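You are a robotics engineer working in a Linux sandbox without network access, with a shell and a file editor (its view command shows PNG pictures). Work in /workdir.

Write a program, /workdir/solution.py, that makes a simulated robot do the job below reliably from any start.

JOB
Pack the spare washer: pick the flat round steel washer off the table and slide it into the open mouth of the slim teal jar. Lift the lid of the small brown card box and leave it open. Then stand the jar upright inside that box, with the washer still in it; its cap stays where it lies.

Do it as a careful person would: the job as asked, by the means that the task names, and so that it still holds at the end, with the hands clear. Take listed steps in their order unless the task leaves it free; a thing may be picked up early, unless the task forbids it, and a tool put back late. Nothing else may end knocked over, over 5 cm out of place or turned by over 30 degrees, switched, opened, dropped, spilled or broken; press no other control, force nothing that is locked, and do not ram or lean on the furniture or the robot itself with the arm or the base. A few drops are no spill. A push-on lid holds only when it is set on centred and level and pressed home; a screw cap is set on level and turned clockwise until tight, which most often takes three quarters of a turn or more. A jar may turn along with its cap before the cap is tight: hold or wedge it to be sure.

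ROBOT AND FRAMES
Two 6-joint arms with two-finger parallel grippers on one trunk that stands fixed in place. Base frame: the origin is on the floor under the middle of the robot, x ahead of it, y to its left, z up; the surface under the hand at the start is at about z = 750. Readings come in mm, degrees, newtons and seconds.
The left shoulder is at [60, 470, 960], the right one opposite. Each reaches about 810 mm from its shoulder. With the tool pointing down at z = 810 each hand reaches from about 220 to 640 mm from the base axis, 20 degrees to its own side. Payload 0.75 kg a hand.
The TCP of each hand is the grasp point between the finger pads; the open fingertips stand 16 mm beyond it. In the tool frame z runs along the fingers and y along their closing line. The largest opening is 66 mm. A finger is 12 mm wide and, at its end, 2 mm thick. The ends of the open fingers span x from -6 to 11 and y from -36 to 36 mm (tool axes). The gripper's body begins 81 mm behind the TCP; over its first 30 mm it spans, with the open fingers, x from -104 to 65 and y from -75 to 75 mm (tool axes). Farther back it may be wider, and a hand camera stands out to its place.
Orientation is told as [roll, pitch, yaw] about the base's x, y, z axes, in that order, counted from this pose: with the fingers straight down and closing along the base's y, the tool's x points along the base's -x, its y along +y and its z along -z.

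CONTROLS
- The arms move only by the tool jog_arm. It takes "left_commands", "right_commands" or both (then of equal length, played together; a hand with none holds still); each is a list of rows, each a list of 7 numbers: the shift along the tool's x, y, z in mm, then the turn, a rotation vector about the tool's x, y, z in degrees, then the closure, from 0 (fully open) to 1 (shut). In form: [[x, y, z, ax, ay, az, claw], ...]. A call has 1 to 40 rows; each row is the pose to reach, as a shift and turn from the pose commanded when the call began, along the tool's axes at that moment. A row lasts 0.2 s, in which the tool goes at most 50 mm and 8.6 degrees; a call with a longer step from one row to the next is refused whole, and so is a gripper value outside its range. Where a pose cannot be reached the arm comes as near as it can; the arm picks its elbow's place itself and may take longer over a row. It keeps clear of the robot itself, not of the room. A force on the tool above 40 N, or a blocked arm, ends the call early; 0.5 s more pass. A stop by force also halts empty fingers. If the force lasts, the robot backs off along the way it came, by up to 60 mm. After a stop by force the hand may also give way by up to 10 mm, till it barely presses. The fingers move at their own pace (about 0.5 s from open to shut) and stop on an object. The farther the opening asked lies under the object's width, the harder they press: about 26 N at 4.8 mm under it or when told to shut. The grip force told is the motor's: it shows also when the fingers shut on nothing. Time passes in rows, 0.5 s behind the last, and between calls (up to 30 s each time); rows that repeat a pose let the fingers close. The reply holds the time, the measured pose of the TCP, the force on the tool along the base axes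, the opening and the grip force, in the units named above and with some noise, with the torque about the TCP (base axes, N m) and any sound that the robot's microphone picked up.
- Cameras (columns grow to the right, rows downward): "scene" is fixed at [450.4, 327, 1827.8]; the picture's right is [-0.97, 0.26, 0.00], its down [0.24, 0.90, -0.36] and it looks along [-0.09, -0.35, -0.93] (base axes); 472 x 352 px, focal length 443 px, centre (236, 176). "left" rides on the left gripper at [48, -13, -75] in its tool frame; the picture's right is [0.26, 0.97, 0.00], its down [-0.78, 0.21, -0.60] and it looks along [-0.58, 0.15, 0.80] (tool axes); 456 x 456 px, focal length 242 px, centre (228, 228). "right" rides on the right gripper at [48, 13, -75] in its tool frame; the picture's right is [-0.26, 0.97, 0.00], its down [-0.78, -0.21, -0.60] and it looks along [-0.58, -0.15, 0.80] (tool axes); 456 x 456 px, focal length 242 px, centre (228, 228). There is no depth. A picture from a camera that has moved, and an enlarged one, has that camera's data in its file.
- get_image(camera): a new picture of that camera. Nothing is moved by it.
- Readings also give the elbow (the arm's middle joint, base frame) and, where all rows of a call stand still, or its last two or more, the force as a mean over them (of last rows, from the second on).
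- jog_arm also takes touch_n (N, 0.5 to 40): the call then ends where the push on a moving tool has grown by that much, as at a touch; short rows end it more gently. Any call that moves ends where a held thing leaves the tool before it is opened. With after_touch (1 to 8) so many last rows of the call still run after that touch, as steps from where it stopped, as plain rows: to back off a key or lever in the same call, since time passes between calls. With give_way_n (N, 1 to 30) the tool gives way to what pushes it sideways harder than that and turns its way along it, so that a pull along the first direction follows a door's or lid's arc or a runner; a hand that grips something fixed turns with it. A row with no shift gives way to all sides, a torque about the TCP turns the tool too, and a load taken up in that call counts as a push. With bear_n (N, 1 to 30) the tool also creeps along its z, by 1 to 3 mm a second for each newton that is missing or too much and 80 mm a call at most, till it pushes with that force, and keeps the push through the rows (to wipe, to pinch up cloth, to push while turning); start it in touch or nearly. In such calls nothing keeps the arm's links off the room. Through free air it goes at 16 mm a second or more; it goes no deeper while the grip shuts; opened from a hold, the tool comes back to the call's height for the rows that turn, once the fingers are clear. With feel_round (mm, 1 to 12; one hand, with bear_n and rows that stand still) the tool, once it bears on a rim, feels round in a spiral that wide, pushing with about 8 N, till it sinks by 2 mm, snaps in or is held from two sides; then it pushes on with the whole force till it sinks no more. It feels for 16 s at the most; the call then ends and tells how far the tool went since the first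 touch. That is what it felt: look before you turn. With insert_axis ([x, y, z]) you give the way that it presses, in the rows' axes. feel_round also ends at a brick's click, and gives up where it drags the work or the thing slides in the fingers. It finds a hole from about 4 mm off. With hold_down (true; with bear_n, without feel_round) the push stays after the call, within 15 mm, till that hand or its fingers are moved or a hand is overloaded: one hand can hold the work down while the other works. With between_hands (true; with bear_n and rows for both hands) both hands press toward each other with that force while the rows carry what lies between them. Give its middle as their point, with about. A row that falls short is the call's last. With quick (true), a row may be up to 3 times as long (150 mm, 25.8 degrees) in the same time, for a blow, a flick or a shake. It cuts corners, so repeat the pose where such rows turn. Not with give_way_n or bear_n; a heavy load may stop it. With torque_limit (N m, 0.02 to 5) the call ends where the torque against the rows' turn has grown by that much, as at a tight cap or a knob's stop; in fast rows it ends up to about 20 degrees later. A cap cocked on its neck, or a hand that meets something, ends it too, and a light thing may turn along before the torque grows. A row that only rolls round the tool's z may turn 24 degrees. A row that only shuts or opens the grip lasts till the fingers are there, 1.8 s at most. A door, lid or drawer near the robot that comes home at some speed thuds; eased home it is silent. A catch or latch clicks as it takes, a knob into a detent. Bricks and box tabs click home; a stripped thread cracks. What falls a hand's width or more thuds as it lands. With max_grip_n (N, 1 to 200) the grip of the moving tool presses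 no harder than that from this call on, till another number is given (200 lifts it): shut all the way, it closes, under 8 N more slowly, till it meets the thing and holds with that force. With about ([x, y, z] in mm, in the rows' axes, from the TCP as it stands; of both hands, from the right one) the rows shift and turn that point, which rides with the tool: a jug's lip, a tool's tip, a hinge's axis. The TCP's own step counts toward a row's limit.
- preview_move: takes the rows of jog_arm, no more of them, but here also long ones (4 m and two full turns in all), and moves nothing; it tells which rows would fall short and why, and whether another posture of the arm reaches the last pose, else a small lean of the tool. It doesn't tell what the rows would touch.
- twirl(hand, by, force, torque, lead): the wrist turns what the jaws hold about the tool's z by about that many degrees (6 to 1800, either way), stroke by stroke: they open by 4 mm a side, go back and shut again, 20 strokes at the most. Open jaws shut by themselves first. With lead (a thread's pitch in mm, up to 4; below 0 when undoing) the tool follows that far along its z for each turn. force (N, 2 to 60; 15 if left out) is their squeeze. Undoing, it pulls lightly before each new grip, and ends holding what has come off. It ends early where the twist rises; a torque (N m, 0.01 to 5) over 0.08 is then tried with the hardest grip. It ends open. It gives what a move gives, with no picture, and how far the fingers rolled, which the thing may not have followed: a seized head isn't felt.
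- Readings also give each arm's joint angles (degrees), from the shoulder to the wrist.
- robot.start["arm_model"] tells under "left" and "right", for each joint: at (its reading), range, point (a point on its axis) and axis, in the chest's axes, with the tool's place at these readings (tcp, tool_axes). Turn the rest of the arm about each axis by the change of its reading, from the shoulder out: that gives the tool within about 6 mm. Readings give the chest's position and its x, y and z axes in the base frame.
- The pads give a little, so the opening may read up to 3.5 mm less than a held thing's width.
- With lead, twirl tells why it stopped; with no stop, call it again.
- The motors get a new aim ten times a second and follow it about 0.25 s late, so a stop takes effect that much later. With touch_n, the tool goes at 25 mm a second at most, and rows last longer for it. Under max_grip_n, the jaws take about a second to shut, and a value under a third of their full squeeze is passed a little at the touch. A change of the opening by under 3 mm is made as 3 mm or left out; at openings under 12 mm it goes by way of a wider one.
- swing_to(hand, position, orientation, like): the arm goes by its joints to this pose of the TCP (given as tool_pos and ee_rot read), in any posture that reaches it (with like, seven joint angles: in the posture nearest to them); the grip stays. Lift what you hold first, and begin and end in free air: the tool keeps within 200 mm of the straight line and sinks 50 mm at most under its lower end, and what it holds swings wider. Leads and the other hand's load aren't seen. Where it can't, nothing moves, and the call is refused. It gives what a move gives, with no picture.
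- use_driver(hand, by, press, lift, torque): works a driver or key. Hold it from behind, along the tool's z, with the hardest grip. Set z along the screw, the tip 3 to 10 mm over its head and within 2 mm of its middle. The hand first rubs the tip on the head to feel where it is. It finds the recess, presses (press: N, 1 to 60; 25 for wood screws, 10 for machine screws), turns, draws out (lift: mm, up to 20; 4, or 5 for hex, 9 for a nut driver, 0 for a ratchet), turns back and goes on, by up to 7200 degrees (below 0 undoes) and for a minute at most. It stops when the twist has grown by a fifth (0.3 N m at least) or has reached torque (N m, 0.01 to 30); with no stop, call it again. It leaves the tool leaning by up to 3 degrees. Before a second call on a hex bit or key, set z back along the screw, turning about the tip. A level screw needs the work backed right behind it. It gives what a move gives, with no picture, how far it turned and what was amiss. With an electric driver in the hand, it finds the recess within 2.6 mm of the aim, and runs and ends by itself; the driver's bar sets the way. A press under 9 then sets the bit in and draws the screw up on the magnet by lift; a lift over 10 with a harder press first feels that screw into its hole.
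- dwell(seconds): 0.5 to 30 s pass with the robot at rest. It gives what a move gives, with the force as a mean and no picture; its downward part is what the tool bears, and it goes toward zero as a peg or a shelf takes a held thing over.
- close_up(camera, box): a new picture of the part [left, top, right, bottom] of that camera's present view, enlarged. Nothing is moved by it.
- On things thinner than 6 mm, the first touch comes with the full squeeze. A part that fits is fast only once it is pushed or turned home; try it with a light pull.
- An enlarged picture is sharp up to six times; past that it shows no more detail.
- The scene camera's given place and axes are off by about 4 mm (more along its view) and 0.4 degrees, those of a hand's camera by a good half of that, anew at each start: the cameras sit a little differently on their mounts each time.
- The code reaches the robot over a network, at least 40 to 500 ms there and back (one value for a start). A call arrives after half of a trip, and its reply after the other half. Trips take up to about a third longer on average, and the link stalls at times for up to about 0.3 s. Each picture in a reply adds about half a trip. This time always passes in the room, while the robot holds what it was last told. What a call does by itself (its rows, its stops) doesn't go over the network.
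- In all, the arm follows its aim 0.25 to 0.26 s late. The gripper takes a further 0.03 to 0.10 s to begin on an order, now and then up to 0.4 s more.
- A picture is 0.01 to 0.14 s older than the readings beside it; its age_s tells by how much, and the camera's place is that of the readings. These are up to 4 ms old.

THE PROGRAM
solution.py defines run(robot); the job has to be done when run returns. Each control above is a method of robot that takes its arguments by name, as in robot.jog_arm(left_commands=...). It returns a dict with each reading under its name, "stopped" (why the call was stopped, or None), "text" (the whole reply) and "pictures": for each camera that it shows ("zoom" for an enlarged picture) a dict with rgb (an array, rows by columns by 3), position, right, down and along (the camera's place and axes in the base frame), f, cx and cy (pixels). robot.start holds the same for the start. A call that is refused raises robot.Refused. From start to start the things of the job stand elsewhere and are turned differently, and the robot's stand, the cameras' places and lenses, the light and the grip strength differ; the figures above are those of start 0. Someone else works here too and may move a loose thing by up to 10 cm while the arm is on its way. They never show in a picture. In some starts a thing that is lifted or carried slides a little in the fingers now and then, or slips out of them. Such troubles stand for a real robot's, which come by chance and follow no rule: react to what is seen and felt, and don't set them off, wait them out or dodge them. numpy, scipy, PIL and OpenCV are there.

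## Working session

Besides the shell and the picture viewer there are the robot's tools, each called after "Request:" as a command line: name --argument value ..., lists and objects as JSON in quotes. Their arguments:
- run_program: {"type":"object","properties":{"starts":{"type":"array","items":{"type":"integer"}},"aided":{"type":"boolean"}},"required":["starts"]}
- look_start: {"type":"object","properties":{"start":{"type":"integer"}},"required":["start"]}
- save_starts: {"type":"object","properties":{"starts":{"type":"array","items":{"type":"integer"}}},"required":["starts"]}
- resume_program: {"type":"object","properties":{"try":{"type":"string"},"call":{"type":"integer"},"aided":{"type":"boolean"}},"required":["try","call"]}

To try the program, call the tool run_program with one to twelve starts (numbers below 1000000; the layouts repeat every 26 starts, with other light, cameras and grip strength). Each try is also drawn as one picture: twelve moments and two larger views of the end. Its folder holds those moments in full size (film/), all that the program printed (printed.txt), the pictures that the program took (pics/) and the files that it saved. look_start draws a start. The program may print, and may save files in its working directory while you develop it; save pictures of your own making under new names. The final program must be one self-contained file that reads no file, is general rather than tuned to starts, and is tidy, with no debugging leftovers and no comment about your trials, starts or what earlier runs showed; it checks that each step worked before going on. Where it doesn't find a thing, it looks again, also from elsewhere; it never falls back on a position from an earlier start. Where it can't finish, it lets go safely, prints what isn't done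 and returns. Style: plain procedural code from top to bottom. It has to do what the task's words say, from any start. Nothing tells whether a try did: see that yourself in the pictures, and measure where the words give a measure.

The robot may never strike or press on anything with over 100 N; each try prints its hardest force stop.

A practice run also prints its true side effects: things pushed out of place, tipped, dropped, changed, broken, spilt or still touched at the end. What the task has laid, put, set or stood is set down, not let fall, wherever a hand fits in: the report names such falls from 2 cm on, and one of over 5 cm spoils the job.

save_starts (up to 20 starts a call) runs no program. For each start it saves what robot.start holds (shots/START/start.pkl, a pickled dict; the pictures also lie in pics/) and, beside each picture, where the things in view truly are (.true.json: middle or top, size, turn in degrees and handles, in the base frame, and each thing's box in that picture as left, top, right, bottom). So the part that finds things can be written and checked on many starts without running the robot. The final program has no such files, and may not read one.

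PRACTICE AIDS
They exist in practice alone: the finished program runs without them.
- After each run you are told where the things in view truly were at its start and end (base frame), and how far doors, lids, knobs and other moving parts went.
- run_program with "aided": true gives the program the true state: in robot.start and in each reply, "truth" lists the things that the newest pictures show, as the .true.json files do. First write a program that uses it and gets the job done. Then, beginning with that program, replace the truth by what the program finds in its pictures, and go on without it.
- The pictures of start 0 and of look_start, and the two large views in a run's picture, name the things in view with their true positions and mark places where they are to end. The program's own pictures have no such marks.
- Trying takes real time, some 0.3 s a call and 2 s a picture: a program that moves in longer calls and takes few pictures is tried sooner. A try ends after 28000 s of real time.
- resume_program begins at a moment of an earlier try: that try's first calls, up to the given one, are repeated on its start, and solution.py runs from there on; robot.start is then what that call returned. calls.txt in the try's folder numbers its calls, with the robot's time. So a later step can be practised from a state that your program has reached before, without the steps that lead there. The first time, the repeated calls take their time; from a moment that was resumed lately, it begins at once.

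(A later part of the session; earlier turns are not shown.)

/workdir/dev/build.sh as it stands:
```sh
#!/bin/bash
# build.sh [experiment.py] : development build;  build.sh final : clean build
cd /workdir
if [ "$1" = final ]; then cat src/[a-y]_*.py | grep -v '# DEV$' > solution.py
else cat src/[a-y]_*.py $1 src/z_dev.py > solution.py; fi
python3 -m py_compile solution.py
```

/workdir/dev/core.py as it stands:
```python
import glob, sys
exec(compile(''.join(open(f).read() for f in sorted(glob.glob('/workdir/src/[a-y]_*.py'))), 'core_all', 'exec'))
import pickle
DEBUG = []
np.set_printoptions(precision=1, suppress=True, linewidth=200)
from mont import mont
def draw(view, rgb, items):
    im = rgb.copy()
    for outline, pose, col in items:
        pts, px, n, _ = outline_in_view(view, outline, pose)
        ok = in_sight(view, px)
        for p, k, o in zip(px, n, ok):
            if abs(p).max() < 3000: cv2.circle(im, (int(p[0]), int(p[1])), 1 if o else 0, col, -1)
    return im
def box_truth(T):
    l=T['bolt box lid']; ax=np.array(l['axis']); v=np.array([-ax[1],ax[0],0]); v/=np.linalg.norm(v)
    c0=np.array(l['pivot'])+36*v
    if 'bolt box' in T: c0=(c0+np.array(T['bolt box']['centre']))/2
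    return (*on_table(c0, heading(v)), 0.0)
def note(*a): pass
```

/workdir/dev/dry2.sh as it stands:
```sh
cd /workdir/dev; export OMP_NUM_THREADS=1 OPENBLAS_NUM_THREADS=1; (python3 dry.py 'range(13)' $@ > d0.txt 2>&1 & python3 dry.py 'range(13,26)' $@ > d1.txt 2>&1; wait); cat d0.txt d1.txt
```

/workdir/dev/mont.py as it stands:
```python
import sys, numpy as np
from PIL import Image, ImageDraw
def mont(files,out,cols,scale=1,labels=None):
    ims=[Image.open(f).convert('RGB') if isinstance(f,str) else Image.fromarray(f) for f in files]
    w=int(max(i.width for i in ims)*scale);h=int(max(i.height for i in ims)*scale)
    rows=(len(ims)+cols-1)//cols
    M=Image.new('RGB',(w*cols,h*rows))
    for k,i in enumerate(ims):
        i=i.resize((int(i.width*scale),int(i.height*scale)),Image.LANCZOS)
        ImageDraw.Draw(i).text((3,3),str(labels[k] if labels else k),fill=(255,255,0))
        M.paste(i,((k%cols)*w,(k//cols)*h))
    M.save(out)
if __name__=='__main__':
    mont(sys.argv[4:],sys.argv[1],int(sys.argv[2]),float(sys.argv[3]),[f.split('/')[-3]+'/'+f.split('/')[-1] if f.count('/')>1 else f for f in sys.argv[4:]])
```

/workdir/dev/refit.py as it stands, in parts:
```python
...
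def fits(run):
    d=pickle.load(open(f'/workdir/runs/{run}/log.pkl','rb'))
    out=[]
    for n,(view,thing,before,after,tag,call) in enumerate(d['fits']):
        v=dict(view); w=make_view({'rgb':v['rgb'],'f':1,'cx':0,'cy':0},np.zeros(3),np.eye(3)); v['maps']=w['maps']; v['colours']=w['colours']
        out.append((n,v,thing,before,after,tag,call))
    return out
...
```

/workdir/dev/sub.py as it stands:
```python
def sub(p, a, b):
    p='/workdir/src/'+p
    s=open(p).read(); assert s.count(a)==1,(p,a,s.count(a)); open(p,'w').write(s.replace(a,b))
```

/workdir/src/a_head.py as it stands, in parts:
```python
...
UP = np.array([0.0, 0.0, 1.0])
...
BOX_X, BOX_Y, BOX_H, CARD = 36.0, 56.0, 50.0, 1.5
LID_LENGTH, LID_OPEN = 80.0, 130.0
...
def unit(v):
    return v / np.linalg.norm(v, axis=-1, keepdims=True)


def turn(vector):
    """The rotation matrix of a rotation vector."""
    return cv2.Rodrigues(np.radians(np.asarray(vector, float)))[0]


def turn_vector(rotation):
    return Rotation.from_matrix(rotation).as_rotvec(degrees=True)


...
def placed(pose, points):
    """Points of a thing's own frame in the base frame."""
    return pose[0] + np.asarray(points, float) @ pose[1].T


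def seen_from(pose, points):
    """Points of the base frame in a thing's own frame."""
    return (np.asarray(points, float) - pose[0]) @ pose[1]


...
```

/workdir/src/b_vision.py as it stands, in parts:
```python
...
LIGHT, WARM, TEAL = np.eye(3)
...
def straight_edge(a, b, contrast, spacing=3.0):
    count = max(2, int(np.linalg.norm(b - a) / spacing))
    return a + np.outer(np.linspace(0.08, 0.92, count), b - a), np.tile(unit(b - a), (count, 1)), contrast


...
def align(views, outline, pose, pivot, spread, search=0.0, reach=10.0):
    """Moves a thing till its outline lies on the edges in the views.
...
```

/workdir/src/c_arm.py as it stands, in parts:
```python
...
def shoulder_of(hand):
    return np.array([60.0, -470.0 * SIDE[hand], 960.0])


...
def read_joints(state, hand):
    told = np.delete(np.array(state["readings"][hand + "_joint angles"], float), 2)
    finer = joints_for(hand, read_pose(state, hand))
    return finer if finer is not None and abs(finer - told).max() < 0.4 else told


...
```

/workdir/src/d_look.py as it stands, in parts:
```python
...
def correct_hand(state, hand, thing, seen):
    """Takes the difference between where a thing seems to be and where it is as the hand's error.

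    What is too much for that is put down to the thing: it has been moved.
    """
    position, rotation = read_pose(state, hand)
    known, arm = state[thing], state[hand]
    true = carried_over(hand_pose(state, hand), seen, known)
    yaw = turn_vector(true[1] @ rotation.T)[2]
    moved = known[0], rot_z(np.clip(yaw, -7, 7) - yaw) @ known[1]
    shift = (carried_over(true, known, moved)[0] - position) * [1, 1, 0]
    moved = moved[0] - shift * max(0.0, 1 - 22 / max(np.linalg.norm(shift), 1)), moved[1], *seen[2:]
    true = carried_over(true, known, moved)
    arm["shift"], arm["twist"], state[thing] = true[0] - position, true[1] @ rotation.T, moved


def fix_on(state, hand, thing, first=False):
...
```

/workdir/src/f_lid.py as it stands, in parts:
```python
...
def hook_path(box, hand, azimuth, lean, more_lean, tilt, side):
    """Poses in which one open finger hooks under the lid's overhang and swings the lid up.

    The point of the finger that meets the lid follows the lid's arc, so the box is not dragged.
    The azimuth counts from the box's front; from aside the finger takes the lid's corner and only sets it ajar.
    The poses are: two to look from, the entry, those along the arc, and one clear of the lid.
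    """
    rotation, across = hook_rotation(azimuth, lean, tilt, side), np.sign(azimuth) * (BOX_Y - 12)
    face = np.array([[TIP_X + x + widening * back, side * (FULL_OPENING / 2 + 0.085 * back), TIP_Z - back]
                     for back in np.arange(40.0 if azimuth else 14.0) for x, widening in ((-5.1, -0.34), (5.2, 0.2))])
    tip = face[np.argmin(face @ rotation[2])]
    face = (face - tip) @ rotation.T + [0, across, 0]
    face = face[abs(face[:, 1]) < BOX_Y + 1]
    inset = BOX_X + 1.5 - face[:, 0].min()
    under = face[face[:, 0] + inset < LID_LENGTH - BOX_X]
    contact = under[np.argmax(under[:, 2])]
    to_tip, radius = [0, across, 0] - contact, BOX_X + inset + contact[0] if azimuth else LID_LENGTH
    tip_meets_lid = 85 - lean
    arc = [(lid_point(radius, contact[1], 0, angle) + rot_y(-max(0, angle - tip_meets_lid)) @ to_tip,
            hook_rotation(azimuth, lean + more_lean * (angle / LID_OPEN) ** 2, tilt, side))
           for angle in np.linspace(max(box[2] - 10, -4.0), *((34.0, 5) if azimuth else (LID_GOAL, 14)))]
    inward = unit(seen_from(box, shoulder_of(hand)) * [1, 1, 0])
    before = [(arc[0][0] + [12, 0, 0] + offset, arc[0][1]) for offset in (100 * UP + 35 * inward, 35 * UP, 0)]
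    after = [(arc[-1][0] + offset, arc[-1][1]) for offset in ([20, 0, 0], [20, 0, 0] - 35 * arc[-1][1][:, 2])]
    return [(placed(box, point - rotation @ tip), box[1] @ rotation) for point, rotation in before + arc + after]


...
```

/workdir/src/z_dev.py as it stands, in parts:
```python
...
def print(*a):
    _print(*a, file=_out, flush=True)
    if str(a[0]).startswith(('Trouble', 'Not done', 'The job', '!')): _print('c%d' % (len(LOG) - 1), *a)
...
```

Request:
run_program --starts '[30,34,38,40,45,37]' --aided true

```text
start 30: the program ran to its end; ended at 57 s after 29 calls; force stops 0; side effects: none; picture: runs/021_start30/film.png
truly, at the start (base frame, mm): washer middle [431.0, -151.0, 751.0], turned -139.0 degrees; teal jar top [338.0, -63.0, 754.0], turned -93.0 degrees; bolt box lid middle [476.0, 162.0, 801.0], turned to -0.0 degrees (shut 0.0, open 130.0); teal ribbed jar middle [338.0, -63.0, 847.0], turned -93.0 degrees; spares box top [474.0, 165.0, 754.0], turned 36.0 degrees; bolt box middle [474.0, 165.0, 775.0], turned 36.0 degrees
truly, at the end (base frame, mm): washer middle [431.0, -151.0, 751.0], turned -139.0 degrees; teal jar top [338.0, -63.0, 754.0], turned -93.0 degrees; bolt box lid middle [439.0, 213.0, 833.0], turned to 123.6 degrees (shut 0.0, open 130.0); teal ribbed jar middle [338.0, -63.0, 847.0], turned -93.0 degrees; spares box top [473.0, 165.0, 754.0], turned 36.0 degrees; bolt box middle [473.0, 165.0, 775.0], turned 36.0 degrees; tumbler middle [532.0, 600.0, 796.0], turned -90.0 degrees
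truly, parts that move: bolt box lid turns from 0 (shut) to 130 (open) degrees: -0 at the start, -0 to 123.6 on the way, 123.6 at the end
c23 ! swung 123.6 box moved [-0.6 -1.1] 0
c29 ! end True 125.2 123.6

start 34: the program ran to its end; ended at 51 s after 27 calls; force stops 0; side effects: none; picture: runs/021_start34/film.png
truly, at the start (base frame, mm): washer middle [264.0, -332.0, 751.0], turned -29.0 degrees; teal jar top [463.0, -74.0, 754.0], turned 155.0 degrees; bolt box lid middle [458.0, 102.0, 801.0], turned to -0.0 degrees (shut 0.0, open 130.0); teal ribbed jar middle [463.0, -74.0, 847.0], turned 155.0 degrees; spares box top [454.0, 103.0, 754.0], turned 73.0 degrees; bolt box middle [454.0, 103.0, 775.0], turned 73.0 degrees
truly, at the end (base frame, mm): washer middle [264.0, -332.0, 751.0], turned -29.0 degrees; teal jar top [463.0, -74.0, 754.0], turned 155.0 degrees; bolt box lid middle [396.0, 120.0, 835.0], turned to 119.6 degrees (shut 0.0, open 130.0); teal ribbed jar middle [463.0, -74.0, 847.0], turned 155.0 degrees; spares box top [450.0, 104.0, 754.0], turned 73.0 degrees; bolt box middle [450.0, 104.0, 775.0], turned 73.0 degrees; tumbler middle [500.0, 512.0, 796.0], turned -90.0 degrees; teal ribbed jar cap middle [600.0, -50.0, 760.0], turned -90.0 degrees
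truly, parts that move: bolt box lid turns from 0 (shut) to 130 (open) degrees: -0 at the start, -0 to 119.6 on the way, 119.6 at the end
c21 ! swung 119.6 box moved [-4.1  0.1] 1
c27 ! end True 119.1 119.6

start 38: the program ran to its end; ended at 50 s after 28 calls; force stops 0; side effects: none; picture: runs/021_start38/film.png
truly, at the start (base frame, mm): washer middle [464.0, -126.0, 751.0], turned 160.0 degrees; teal jar top [353.0, 2.0, 754.0], turned 102.0 degrees; bolt box lid middle [668.0, 216.0, 801.0], turned to -0.0 degrees (shut 0.0, open 130.0); teal ribbed jar middle [353.0, 2.0, 847.0], turned 102.0 degrees; spares box top [666.0, 212.0, 754.0], turned 152.0 degrees
truly, at the end (base frame, mm): washer middle [464.0, -126.0, 751.0], turned 160.0 degrees; teal jar top [353.0, 2.0, 754.0], turned 102.0 degrees; bolt box lid middle [638.0, 160.0, 834.0], turned to 121.7 degrees (shut 0.0, open 130.0); teal ribbed jar middle [353.0, 2.0, 847.0], turned 102.0 degrees; spares box top [665.0, 211.0, 754.0], turned 152.0 degrees; bolt box middle [665.0, 211.0, 775.0], turned 152.0 degrees; teal ribbed jar cap middle [600.0, -50.0, 760.0], turned -90.0 degrees
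truly, parts that move: bolt box lid turns from 0 (shut) to 130 (open) degrees: -0 at the start, -0 to 121.7 on the way, 121.7 at the end
c22 ! swung 121.7 box moved [-0.9 -0.5] 0
c28 ! end True 121.6 121.7

start 40: the program ran to its end; ended at 98 s after 47 calls; force stops 0; side effects: none; picture: runs/021_start40/film.png
truly, at the start (base frame, mm): washer middle [368.0, -142.0, 751.0], turned -161.0 degrees; bolt box lid middle [455.0, 142.0, 801.0], turned to -0.0 degrees (shut 0.0, open 130.0); teal ribbed jar middle [418.0, -55.0, 847.0], turned -97.0 degrees; spares box top [452.0, 145.0, 754.0], turned 47.0 degrees; bolt box middle [452.0, 145.0, 775.0], turned 47.0 degrees
truly, at the end (base frame, mm): washer middle [368.0, -142.0, 751.0], turned -161.0 degrees; bolt box lid middle [404.0, 185.0, 833.0], turned to 124.6 degrees (shut 0.0, open 130.0); teal ribbed jar middle [418.0, -55.0, 847.0], turned -97.0 degrees; spares box top [447.0, 145.0, 754.0], turned 47.0 degrees; bolt box middle [447.0, 145.0, 775.0], turned 47.0 degrees; tumbler middle [535.0, 550.0, 796.0], turned -90.0 degrees
truly, parts that move: bolt box lid turns from 0 (shut) to 130 (open) degrees: -0 at the start, -0 to 124.6 on the way, 124.6 at the end; vice jaw slides from 0 (shut) to 80 (open) mm: 0 at the start, 0 to 0 on the way, 0 at the end; vice screw bar turns from 0 (shut) to 200 (open) degrees: 0 at the start, 0 to 0 on the way, 0 at the end
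c22 ! swung 31.1 box moved [-1.6 -4.5] 0
c41 ! swung 124.6 box moved [-3.7 -3.4] 0
c47 ! end True 124.9 124.6

start 45: the program ran to its end; ended at 53 s after 28 calls; force stops 0; side effects: none; picture: runs/021_start45/film.png
truly, at the start (base frame, mm): washer middle [315.0, -285.0, 751.0], turned -58.0 degrees; teal jar top [265.0, 14.0, 754.0], turned 165.0 degrees; bolt box lid middle [453.0, -10.0, 801.0], turned to -0.0 degrees (shut 0.0, open 130.0); teal ribbed jar middle [265.0, 14.0, 847.0], turned 165.0 degrees; spares box top [457.0, -10.0, 754.0], turned -89.0 degrees; bolt box middle [457.0, -10.0, 775.0], turned -89.0 degrees
truly, at the end (base frame, mm): washer middle [315.0, -285.0, 751.0], turned -58.0 degrees; teal jar top [265.0, 14.0, 754.0], turned 165.0 degrees; bolt box lid middle [521.0, -8.0, 835.0], turned to 118.7 degrees (shut 0.0, open 130.0); teal ribbed jar middle [265.0, 14.0, 847.0], turned 165.0 degrees; spares box top [465.0, -9.0, 754.0], turned -89.0 degrees; bolt box middle [465.0, -9.0, 775.0], turned -89.0 degrees; teal ribbed jar cap middle [600.0, -50.0, 760.0], turned -90.0 degrees
truly, parts that move: bolt box lid turns from 0 (shut) to 130 (open) degrees: -0 at the start, -0 to 118.7 on the way, 118.7 at the end
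c22 ! swung 118.7 box moved [-8.  -0.5] 1
c28 ! end True 118.6 118.7

start 37: the program ran to its end; ended at 57 s after 40 calls; force stops 0; side effects: none; picture: runs/021_start37/film.png
truly, at the start (base frame, mm): washer middle [371.0, -264.0, 751.0], turned 119.0 degrees; bolt box lid middle [504.0, 324.0, 801.0], turned to -0.0 degrees (shut 0.0, open 130.0); teal ribbed jar middle [395.0, 193.0, 847.0], turned -147.0 degrees; spares box top [500.0, 323.0, 754.0], turned 103.0 degrees
truly, at the end (base frame, mm): washer middle [371.0, -264.0, 751.0], turned 119.0 degrees; bolt box lid middle [442.0, 310.0, 834.0], turned to 122.4 degrees (shut 0.0, open 130.0); teal ribbed jar middle [395.0, 193.0, 847.0], turned -147.0 degrees; spares box top [498.0, 323.0, 754.0], turned 103.0 degrees; bolt box middle [498.0, 323.0, 775.0], turned 103.0 degrees; tumbler middle [538.0, 650.0, 796.0], turned -90.0 degrees
truly, parts that move: bolt box lid turns from 0 (shut) to 130 (open) degrees: -0 at the start, -0 to 122.4 on the way, 122.4 at the end; vice jaw slides from 0 (shut) to 80 (open) mm: 0 at the start, 0 to 0 on the way, 0 at the end
c14 ! swung -0.0 box moved [0. 0.] 0
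c14 Trouble: the box is not where it was seen
c34 ! swung 122.4 box moved [-1.9  0.1] -1
c40 ! end True 122.4 122.4
```

```bash
cd /workdir && grep -v settle runs/021_start37/dev.txt | cut -c1-200; python3 dev/mont.py /tmp/m.png 5 0.8 runs/021_start37/fit_0[0-9].jpg
```

```text
 0 c5 search scene jar 0.98 [ 8.3 -2.2  0.2] [-0.   0.2  0. ]
 1 c7 search scene box 0.84 [ 0.  20.7  0.3] [-0.1  0.3 13.9] 0.0
 2 c9 inspect box 1.0 [ 1.  -2.  -6.3] [-4.7  2.1  3.2] -0.0
label 0.6661587357521057 0.7124919295310974
lid 0.0 ((array([500. , 323.3, 750. ]), array([[ 1. , -0.2,  0. ],
       [ 0.2,  1. ,  0. ],
       [ 0. ,  0. ,  1. ]]), -0.0), 800.0, 0)
chosen ['left', 0, 42, 0, -30, -1] 1.29
 3 c11 fix left box 0.83 [  7.4 -17.5   8.1] [-0.9 -1.1 -1.5] 0.0
 4 c13 fix left box 0.59 [-3.4  4.1  5.4] [-0.4  0.7 -0.3] -0.0
! swung -0.0 box moved [0. 0.] 0
Trouble: the box is not where it was seen
 5 c18 search scene jar 0.98 [ 8.3 -2.2  0.2] [-0.   0.2  0. ]
 6 c20 search scene box 0.95 [-0.1 20.8  0.3] [-0.2  0.3 19.8] 0.0
 7 c22 inspect box 1.0 [-11.9  23.3 -10.8] [0.9 1.8 1.6] 0.0
label 0.6795454025268555 0.6878710389137268
lid 0.0 ((array([500. , 323.3, 750. ]), array([[ 1. , -0.2,  0. ],
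       [ 0.2,  1. ,  0. ],
       [ 0. ,  0. ,  1. ]]), -0.0), 800.0, 0)
chosen ['left', 0, 36, 0, -30, 1] 1.5
 8 c24 fix left box 0.99 [ 15.5 -10.9  20.2] [-0.6 -2.5 -1.2] -0.0
 9 c26 fix left box 0.98 [-0.7  1.6  0.4] [-0.2  0.6 -0.2] -0.0
10 c29 fix left box 0.96 [ 0.4  0.3 -0.2] [-0.9 -0.2  0.2] -0.0
! swung 122.4 box moved [-1.9  0.1] -1
11 c38 search scene box 0.84 [23.1 -7.7 -0.3] [-0.   0.  -0.4] 122.6
12 c40 inspect box 0.98 [-17.   11.5 -24.4] [1.5 2.  1.2] 122.4
lid 122.4 ((array([498.1, 323. , 750. ]), array([[ 1. , -0.2,  0. ],
       [ 0.2,  1. ,  0. ],
       [ 0. ,  0. ,  1. ]]), 122.4), 800.0, 0)
! end True 122.4 122.4
```

View /tmp/m.png

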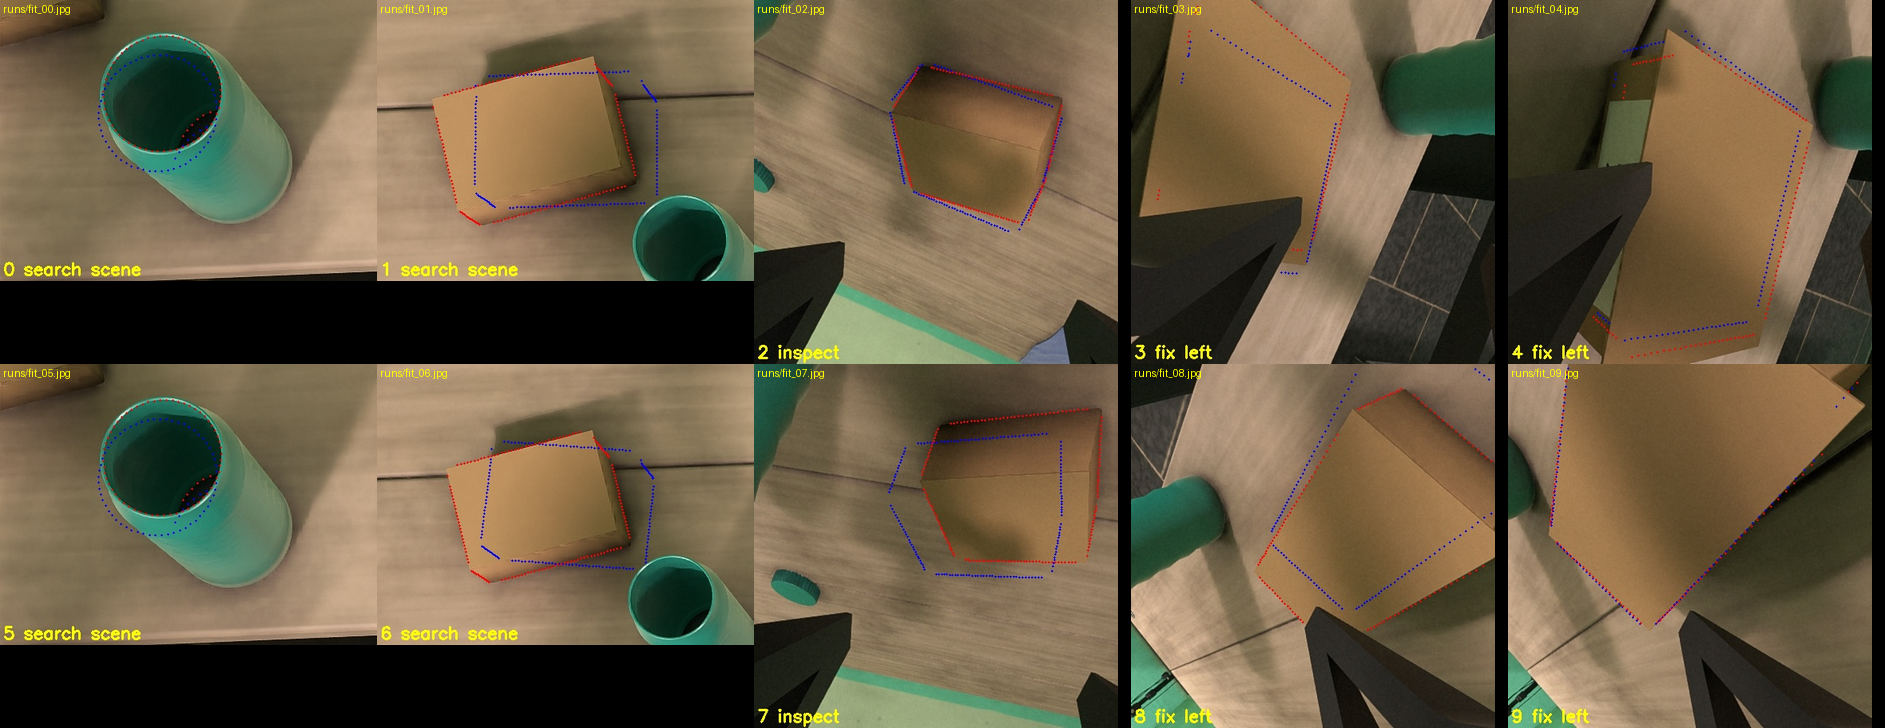

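```bash
cd /workdir/dev && cat refit.py; python3 - <<'E'
from sub import sub
sub('f_lid.py','''    inward = unit(seen_from(box, shoulder_of(hand)) * [1, 1, 0])
    before = [(arc[0][0] + [12, 0, 0] + offset, arc[0][1]) for offset in (100 * UP + 35 * inward, 35 * UP, 0)]''','''    inward, back = unit(seen_from(box, shoulder_of(hand)) * [1, 1, 0]), unit(rotation[:, 2] * [0, -1, -1])
    before = [(arc[0][0] + [12, 0, 0] + offset, arc[0][1])
              for offset in (115 * back + 20 * rotation[:, 0] + 30 * inward, 35 * back, 0)]''')
E
ls ../runs/*/log.pkl | wc -l
```

```text
from core import *
import time
def fits(run):
    d=pickle.load(open(f'/workdir/runs/{run}/log.pkl','rb'))
    out=[]
    for n,(view,thing,before,after,tag,call) in enumerate(d['fits']):
        v=dict(view); w=make_view({'rgb':v['rgb'],'f':1,'cx':0,'cy':0},np.zeros(3),np.eye(3)); v['maps']=w['maps']; v['colours']=w['colours']
        out.append((n,v,thing,before,after,tag,call))
    return out
if __name__=='__main__':
    ims=[]
    for run in sys.argv[2:]:
        for n,v,thing,before,after,tag,call in fits(run):
            if thing!=sys.argv[1] or tag=='inside': continue
            t=time.time()
            if 'scene' in tag: pose,share=align([v],OUTLINES[thing],before,before[0],[20,20,1.2,.4,.4,12],search=10,reach=8)
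            else: pose,share=align([v],OUTLINES[thing],before,v['eye'],[8,8,8,2,2,2*(thing=='box')],search=20,reach=8)
            print(run,n,tag,round(share,2),pose[0]-after[0],turn_vector(pose[1]@after[1].T),round(time.time()-t,2))
            ims.append(draw(v,v['rgb'],[(OUTLINES[thing],pose,(255,0,0))]))
    mont(ims[:15],'/workdir/dev/m1.png',5)
37
```

```bash
cd /workdir/dev && cat > t_edge.py <<'E'
from refit import *
import core, os
old=core.box_outline
def new(eye, lid_angle, lim=0.7):
    edges = old(eye, lid_angle)
    front = LID_LENGTH - BOX_X
    if lid_angle == 0 and (front - BOX_X) / BOX_H * (eye[2] - BOX_H) < eye[0] - front and eye[0] < lim * eye[2]:
        edges.append(straight_edge(np.array([front, -40, BOX_H + CARD]), np.array([front, 40, BOX_H + CARD]), 5.0 * WARM))
    return edges
rng=np.random.default_rng(0); ims=[]
for run in sorted(os.listdir('../runs')):
    if run<'018' or not os.path.exists(f'../runs/{run}/log.pkl'): continue
    for n,v,thing,before,after,tag,call in fits(run):
        if thing!='box' or not tag.startswith('fix') or after[2]>0: continue
        res=[]
        for o in (old,new):
            rng=np.random.default_rng(n); P=[];S=[]
            for k in range(8):
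                g=(after[0]+rng.normal(0,4,3),turn(rng.normal(0,.7,3))@after[1],0.)
                p,s=align([v],o,g,placed(after,[50,0,60]),[5,5,5,1.5,1.5,1.5,0],search=10,reach=8)
                P.append(seen_from(after,placed(p,[44,0,50]))-[44,0,50]); S.append(s)
            res+=[np.mean(P,0),np.std(P,0),round(np.mean(S),2)]
        e=seen_from(after,v['eye'])
        if len(new(e,0))!=len(old(e,0)): ims.append(draw(v,v['rgb'],[(new,p,(255,0,0))]))
        print(run,n,e,len(new(e,0))-len(old(e,0)),*res)
mont(ims[:15],'/tmp/m.png',5)
E
python3 t_edge.py
```

```text
018_start10 16 [100.   42.7 241.5] 1 [ 0.1 -0.   0. ] [0.1 0.1 0.4] 0.96 [ 0.3 -0.1 -0.1] [0.1 0.1 0.4] 0.94
018_start10 17 [ 65.3  44.  175.9] 1 [ 0. -0. -0.] [0.  0.  0.1] 0.99 [-0.  0. -0.] [0.  0.  0.1] 0.95
018_start10 18 [ 66.9  42.8 142.1] 1 [-0.  0. -0.] [0.  0.  0.1] 0.99 [ 0.2 -0.  -0.2] [0. 0. 0.] 0.96
018_start12 17 [ 30.8 131.3 229.6] 0 [-0.   0.1  0. ] [0.  0.3 0.2] 0.89 [-0.   0.1  0. ] [0.  0.3 0.2] 0.89
018_start12 18 [ 29.9  89.7 166.5] 0 [-0.   0.1 -0. ] [0.  0.  0.1] 1.0 [-0.   0.1 -0. ] [0.  0.  0.1] 1.0
018_start12 19 [ 30.6  91.5 132.2] 0 [-0.  0.  0.] [0.  0.  0.1] 1.0 [-0.  0.  0.] [0.  0.  0.1] 1.0
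018_start3 16 [124.2 -66.8 223.2] 1 [-0.1 -0.   0.3] [0.2 0.2 0.5] 1.0 [ 0.1  0.  -0. ] [0.  0.1 0.1] 0.99
018_start3 17 [102.1 -44.2 153.8] 1 [ 0.7 -0.7  0.6] [1.9 1.7 1.7] 0.97 [ 0.8 -0.4  0.1] [0.7 1.1 1.2] 0.95
018_start3 18 [ 98.7 -43.2 121. ] 0 [-0.  0.  0.] [0.  0.  0.1] 1.0 [-0.  0.  0.] [0.  0.  0.1] 1.0
018_start4 16 [ -12.2 -106.2  212.9] 0 [-0.   0.   0.1] [0.  0.3 0.2] 0.98 [-0.   0.   0.1] [0.  0.3 0.2] 0.98
018_start4 17 [ 21.5 -92.4 153.5] 0 [ 0.  -0.1 -0. ] [0.1 0.2 0.4] 0.97 [ 0.  -0.1 -0. ] [0.1 0.2 0.4] 0.97
018_start4 18 [ 22.5 -90.5 123.9] 0 [ 0.  -0.1 -0.1] [0.  0.1 0.3] 0.98 [ 0.  -0.1 -0.1] [0.  0.1 0.3] 0.98
019_start12 4 [ 31.8 130.9 232. ] 0 [-0. -0.  0.] [0.  0.2 0.3] 0.91 [-0. -0.  0.] [0.  0.2 0.3] 0.91
019_start12 5 [ 29.2  89.2 167.9] 0 [ 0.   0.1 -0.1] [0.  0.  0.1] 1.0 [ 0.   0.1 -0.1] [0.  0.  0.1] 1.0
019_start12 6 [ 30.4  92.3 130.5] 0 [ 0. -0.  0.] [0.  0.  0.2] 1.0 [ 0. -0.  0.] [0.  0.  0.2] 1.0
019_start3 4 [123.  -66.9 223.7] 1 [ 0.   0.1 -0.1] [0.3 0.2 0.6] 1.0 [-0.1  0.1  0.1] [0.  0.1 0.1] 1.0
019_start3 5 [101.3 -42.3 154.4] 1 [-0.1 -0.1  0.1] [0.  0.1 0.1] 1.0 [ 0.5  0.1 -0.2] [0.1 0.1 0.1] 0.98
019_start3 6 [ 99.1 -44.3 121.9] 0 [-0.  0.  0.] [0. 0. 0.] 1.0 [-0.  0.  0.] [0. 0. 0.] 1.0
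019_start4 4 [ -16.4 -105.9  213.5] 0 [-0.  -0.1 -0. ] [0.  0.2 0.1] 0.96 [-0.  -0.1 -0. ] [0.  0.2 0.1] 0.96
019_start4 5 [ 23.6 -92.4 153.4] 0 [0.  0.1 0.1] [0.  0.1 0.2] 0.98 [0.  0.1 0.1] [0.  0.1 0.2] 0.98
019_start4 6 [ 22.9 -91.6 121.6] 0 [ 0.  0. -0.] [0.  0.1 0.1] 0.98 [ 0.  0. -0.] [0.  0.1 0.1] 0.98
021_start30 3 [ 11.7 -33.3 230. ] 0 [-0.  -0.  -0.1] [0.  0.1 0.3] 0.98 [-0.  -0.  -0.1] [0.  0.1 0.3] 0.98
021_start30 4 [ 49.6 -20.  174.2] 0 [-0.  -0.  -0.1] [0.  0.1 0.1] 0.98 [-0.  -0.  -0.1] [0.  0.1 0.1] 0.98
021_start30 5 [ 49.2 -22.7 139.5] 0 [-0.  -0.1 -0.1] [0.  0.2 0.1] 0.98 [-0.  -0.1 -0.1] [0.  0.2 0.1] 0.98
021_start34 3 [ 37.7  58.8 224.9] 0 [-0.  -0.  -0.1] [0.1 0.5 0.3] 0.94 [-0.  -0.  -0.1] [0.1 0.5 0.3] 0.94
021_start34 4 [ 72.8  37.  161.1] 1 [-0.1  0.1 -0.2] [0.1 0.1 0.2] 0.94 [ 0.3  0.  -0.3] [0.  0.1 0.2] 0.93
021_start34 5 [ 69.3  41.  126. ] 1 [-0.   0.1 -0.3] [0.1 0.1 0.3] 0.91 [ 0.2  0.1 -0.5] [0.1 0.2 0.3] 0.94
021_start37 3 [ 75.3  34.7 218.9] 1 [ 0.3 -2.1  0.3] [3.7 4.  5.2] 0.82 [ 0.2 -2.2  0.1] [3.8 4.  5.3] 0.62
021_start37 4 [103.8  -7.  157.8] 1 [0.9 0.3 0.7] [5.1 1.6 3.7] 0.65 [2.4 1.  2.1] [3.8 1.3 3. ] 0.61
021_start37 8 [  7.5 110.7 186.6] 0 [-0.   0.   0.2] [0.1 0.1 0.3] 0.98 [-0.   0.   0.2] [0.1 0.1 0.3] 0.98
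021_start37 9 [ 44.3  80.5 139.7] 0 [ 0.   0.4 -0.1] [0.  0.9 0.5] 0.95 [ 0.   0.4 -0.1] [0.  0.9 0.5] 0.95
021_start37 10 [ 46.8  79.9 107.7] 0 [-0.   0.4 -0.2] [0.  1.5 0.5] 0.96 [-0.   0.4 -0.2] [0.  1.5 0.5] 0.96
021_start38 3 [ 50.1 124.1 200.2] 0 [ 0. -0.  0.] [0.  0.6 0.2] 1.0 [ 0. -0.  0.] [0.  0.6 0.2] 1.0
021_start38 4 [ 46.6  90.7 133.7] 0 [-0.  -0.  -0.1] [0.  0.5 0.2] 1.0 [-0.  -0.  -0.1] [0.  0.5 0.2] 1.0
021_start38 5 [ 48.   90.5 101.5] 0 [-0.   0.1 -0. ] [0.  0.4 0.1] 1.0 [-0.   0.1 -0. ] [0.  0.4 0.1] 1.0
021_start40 3 [-18.2  68.5 230.7] 0 [ 0.  -0.1 -0.1] [0.  0.2 0.1] 0.96 [ 0.  -0.1 -0.1] [0.  0.2 0.1] 0.96
021_start40 4 [ 12.  66. 160.] 0 [-0.   0.1  0.1] [0.1 0.2 0.5] 0.93 [-0.   0.1  0.1] [0.1 0.2 0.5] 0.93
021_start40 5 [ 14.1  68.8 126.6] 0 [-0.1  0.   0.2] [0.9 0.4 2.2] 0.91 [-0.1  0.   0.2] [0.9 0.4 2.2] 0.91
021_start40 6 [ 12.7  69.5 124.3] 0 [-0.1  0.2  0.3] [1.  0.6 2.4] 0.9 [-0.1  0.2  0.3] [1.  0.6 2.4] 0.9
021_start45 3 [  74.6 -113.7  189.6] 1 [ 0.   0.5 -0. ] [0.4 0.6 0.4] 0.96 [0.2 0.4 0.1] [0.  0.6 0.2] 0.92
021_start45 4 [ 55.7 -77.7 133.4] 0 [-0.  -0.1 -0.1] [0.  0.5 0.2] 1.0 [-0.   0.1 -0.1] [0.  0.3 0.2] 1.0
021_start45 5 [ 55.3 -81.7  98.7] 1 [-0.1  1.3 -0.2] [0.  2.  0.3] 0.93 [ 0.2  1.1 -0.2] [0.1 1.8 0.3] 0.93
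```

```bash
cd /workdir/dev && python3 - <<'E'
from sub import sub
sub('d_look.py','''    arm["shift"], arm["twist"], state[thing] = true[0] - position, true[1] @ rotation.T, moved
''','''    arm["shift"], arm["twist"], state[thing] = true[0] - position, true[1] @ rotation.T, moved
    print("        error", hand, thing, arm["shift"], turn_vector(arm["twist"]), "tool", rotation.T @ turn_vector(arm["twist"]), "d", round(np.linalg.norm(position - known[0])), read_joints(state, hand).round())  # DEV
''')
E
cd ..; dev/build.sh; cd dev; bash dry2.sh | cut -c1-150
```

```text
0   [right 0 0 0] 1.5 | [right 0 55 0] 1.36 | [left 0 48 24 0 -1] 1.08 | [left 40] 0.72 (30, 485) [(80, 485)] gap 62 119s cpu 2
1   [right 0 10 0] 1.19 | [right 0 40 0] 1.12 | [left 0 42 24 0 -1] 1.32 | [left 35] 1.38 (20, 466) [(60, 387)] gap 78 127s cpu 2
2   [right 0 0 0] 1.37 | [right 0 50 0] 1.26 | [left 0 30 0 10 -1] 1.3 | [left 35] 1.5 (-30, 387) [(-80, 574)] gap 88 107s cpu 2
3   [right 0 0 0] 1.5 | [right 0 55 0] 1.24 | [left 0 42 0 0 -1] 1.5 | [left 35] 1.5 (10, 466) [(50, 387)] gap 73 111s cpu 1
4   [right 0 0 -60] 1.45 | [right 0 20 0] 1.5 | [left 0 24 0 40 1] 0.91 | [left 35] 1.5 (-30, 406) [(-80, 485)] gap 93 109s cpu 3
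5   [right 0 0 0] 1.5 | [right 0 40 0] 1.35 | [left 0 30 0 10 -1] 1.48 | [left 35] 1.5 (-30, 406) [(-80, 574)] gap 95 111s cpu 2
6   [right 0 0 0] 1.5 | [right 0 35 0] 1.39 | [left 0 42 0 0 1] 1.5 | [left 35] 1.5 (150, 387) [(100, 485)] gap 152 100s cpu 1
7   [right 0 0 0] 1.5 | [right 0 50 0] 1.28 | [left 0 42 0 -10 1] 1.32 | [left 35] 1.5 (160, 406) [(110, 485)] gap 125 99s cpu 1
8   [right 0 0 0] 1.5 | [right 0 20 0] 1.5 | [left 0 24 0 -50 -1] 1.03 | [left 40] 1.21 (-140, 406) [(-90, 485)] gap 54 114s cpu 3
9   [right 0 0 0] 1.5 | [right 0 55 0] 1.08 | [left 0 30 0 0 1] 1.5 | [left 35] 1.5 (160, 466) [(110, 466)] gap 204 107s cpu 1
10   [right 0 0 0] 1.5 | [right 0 25 0] 1.17 | [left 0 42 0 10 1] 1.5 | [left 35] 1.5 (140, 387) [(90, 406)] gap 92 118s cpu 2
11   [right 0 0 0] 1.5 | [right 0 60 0] 1.02 | [left 0 42 0 -30 1] 1.29 | [left 35] 1.5 (-160, 387) [(-110, 387)] gap 107 107s cpu 1
12   [right 0 0 0] 1.5 | [right 0 20 0] 1.5 | [left 0 42 0 -40 1] 1.37 | [left 40] 1.18 (-170, 387) [(140, 485)] gap 138 123s cpu 1
13   [right 0 0 0] 1.5 | [right 0 55 0] 0.98 | [left 0 42 24 0 1] 1.5 | [left 35] 1.5 (140, 406) [(90, 485)] gap 112 107s cpu 2
14   [right 40 35 0] 1.42 | [right 0 20 0] 1.5 | [left 105 42 0 0 1] 0.89 | [left 0 8 0 0 -1] 1.32 | [left 35] 1.5 (-130, 387) [(-80, 485)] gap 87 129
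15   [right 0 0 0] 1.5 | [right 0 20 0] 1.36 | [left 0 42 0 0 -1] 1.5 | [left 35] 1.5 (-10, 485) [(60, 406)] gap 52 126s cpu 2
16   [right 0 0 0] 1.5 | [right 0 20 0] 1.5 | [left 0 42 0 0 -1] 1.5 | [left 35] 1.5 (0, 466) [(50, 387)] gap 105 112s cpu 2
17   [right 0 0 0] 1.5 | [right 0 30 0] 1.3 | [left 0 42 24 -10 1] 1.17 | [left 45] 1.36 (140, 574) [(100, 387)] gap 141 112s cpu 1
18   [right 0 0 0] 1.5 | [right 0 35 0] 1.45 | [left 0 42 24 0 1] 1.5 | [left 45] 1.06 (140, 485) [(90, 485)] gap 155 114s cpu 2
19   [right 0 0 0] 1.5 | [right 0 20 0] 1.5 | [left 0 24 0 30 -1] 1.17 | [right 35] 1.5 (-30, 485) [(-80, 338)] gap 76 110s cpu 3
20   [right 0 15 0] 1.34 | [right 0 45 0] 1.29 | [left 0 42 24 10 1] 1.44 | [left 40] 1.31 (140, 338) [(90, 406)] gap 93 120s cpu 2
21   [right 0 0 0] 1.5 | [right 0 20 0] 1.5 | [left 0 42 0 -10 1] 1.5 | [left 35] 1.5 (150, 338) [(100, 485)] gap 52 106s cpu 2
22   [right 0 0 0] 1.5 | [right 0 20 0] 1.5 | [left 0 24 0 20 -1] 1.5 | [left 35] 1.5 (50, 485) [(90, 338)] gap 93 113s cpu 3
23   [right 0 0 0] 1.5 | [right 0 30 0] 1.44 | [left 0 42 0 30 -1] 1.5 | [left 35] 1.5 (0, 485) [(60, 406)] gap 65 122s cpu 2
24   [right 0 0 0] 1.15 | [right 0 30 0] 1.29 | [left 0 48 0 10 1] 1.36 | [left 35] 1.5 (120, 406) [(80, 485)] gap 109 121s cpu 2
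25   [right 0 0 0] 1.5 | [right 0 45 0] 1.37 | [left 0 42 0 0 -1] 1.5 | [left 35] 1.5 (30, 485) [(80, 485)] gap 77 101s cpu 2
```

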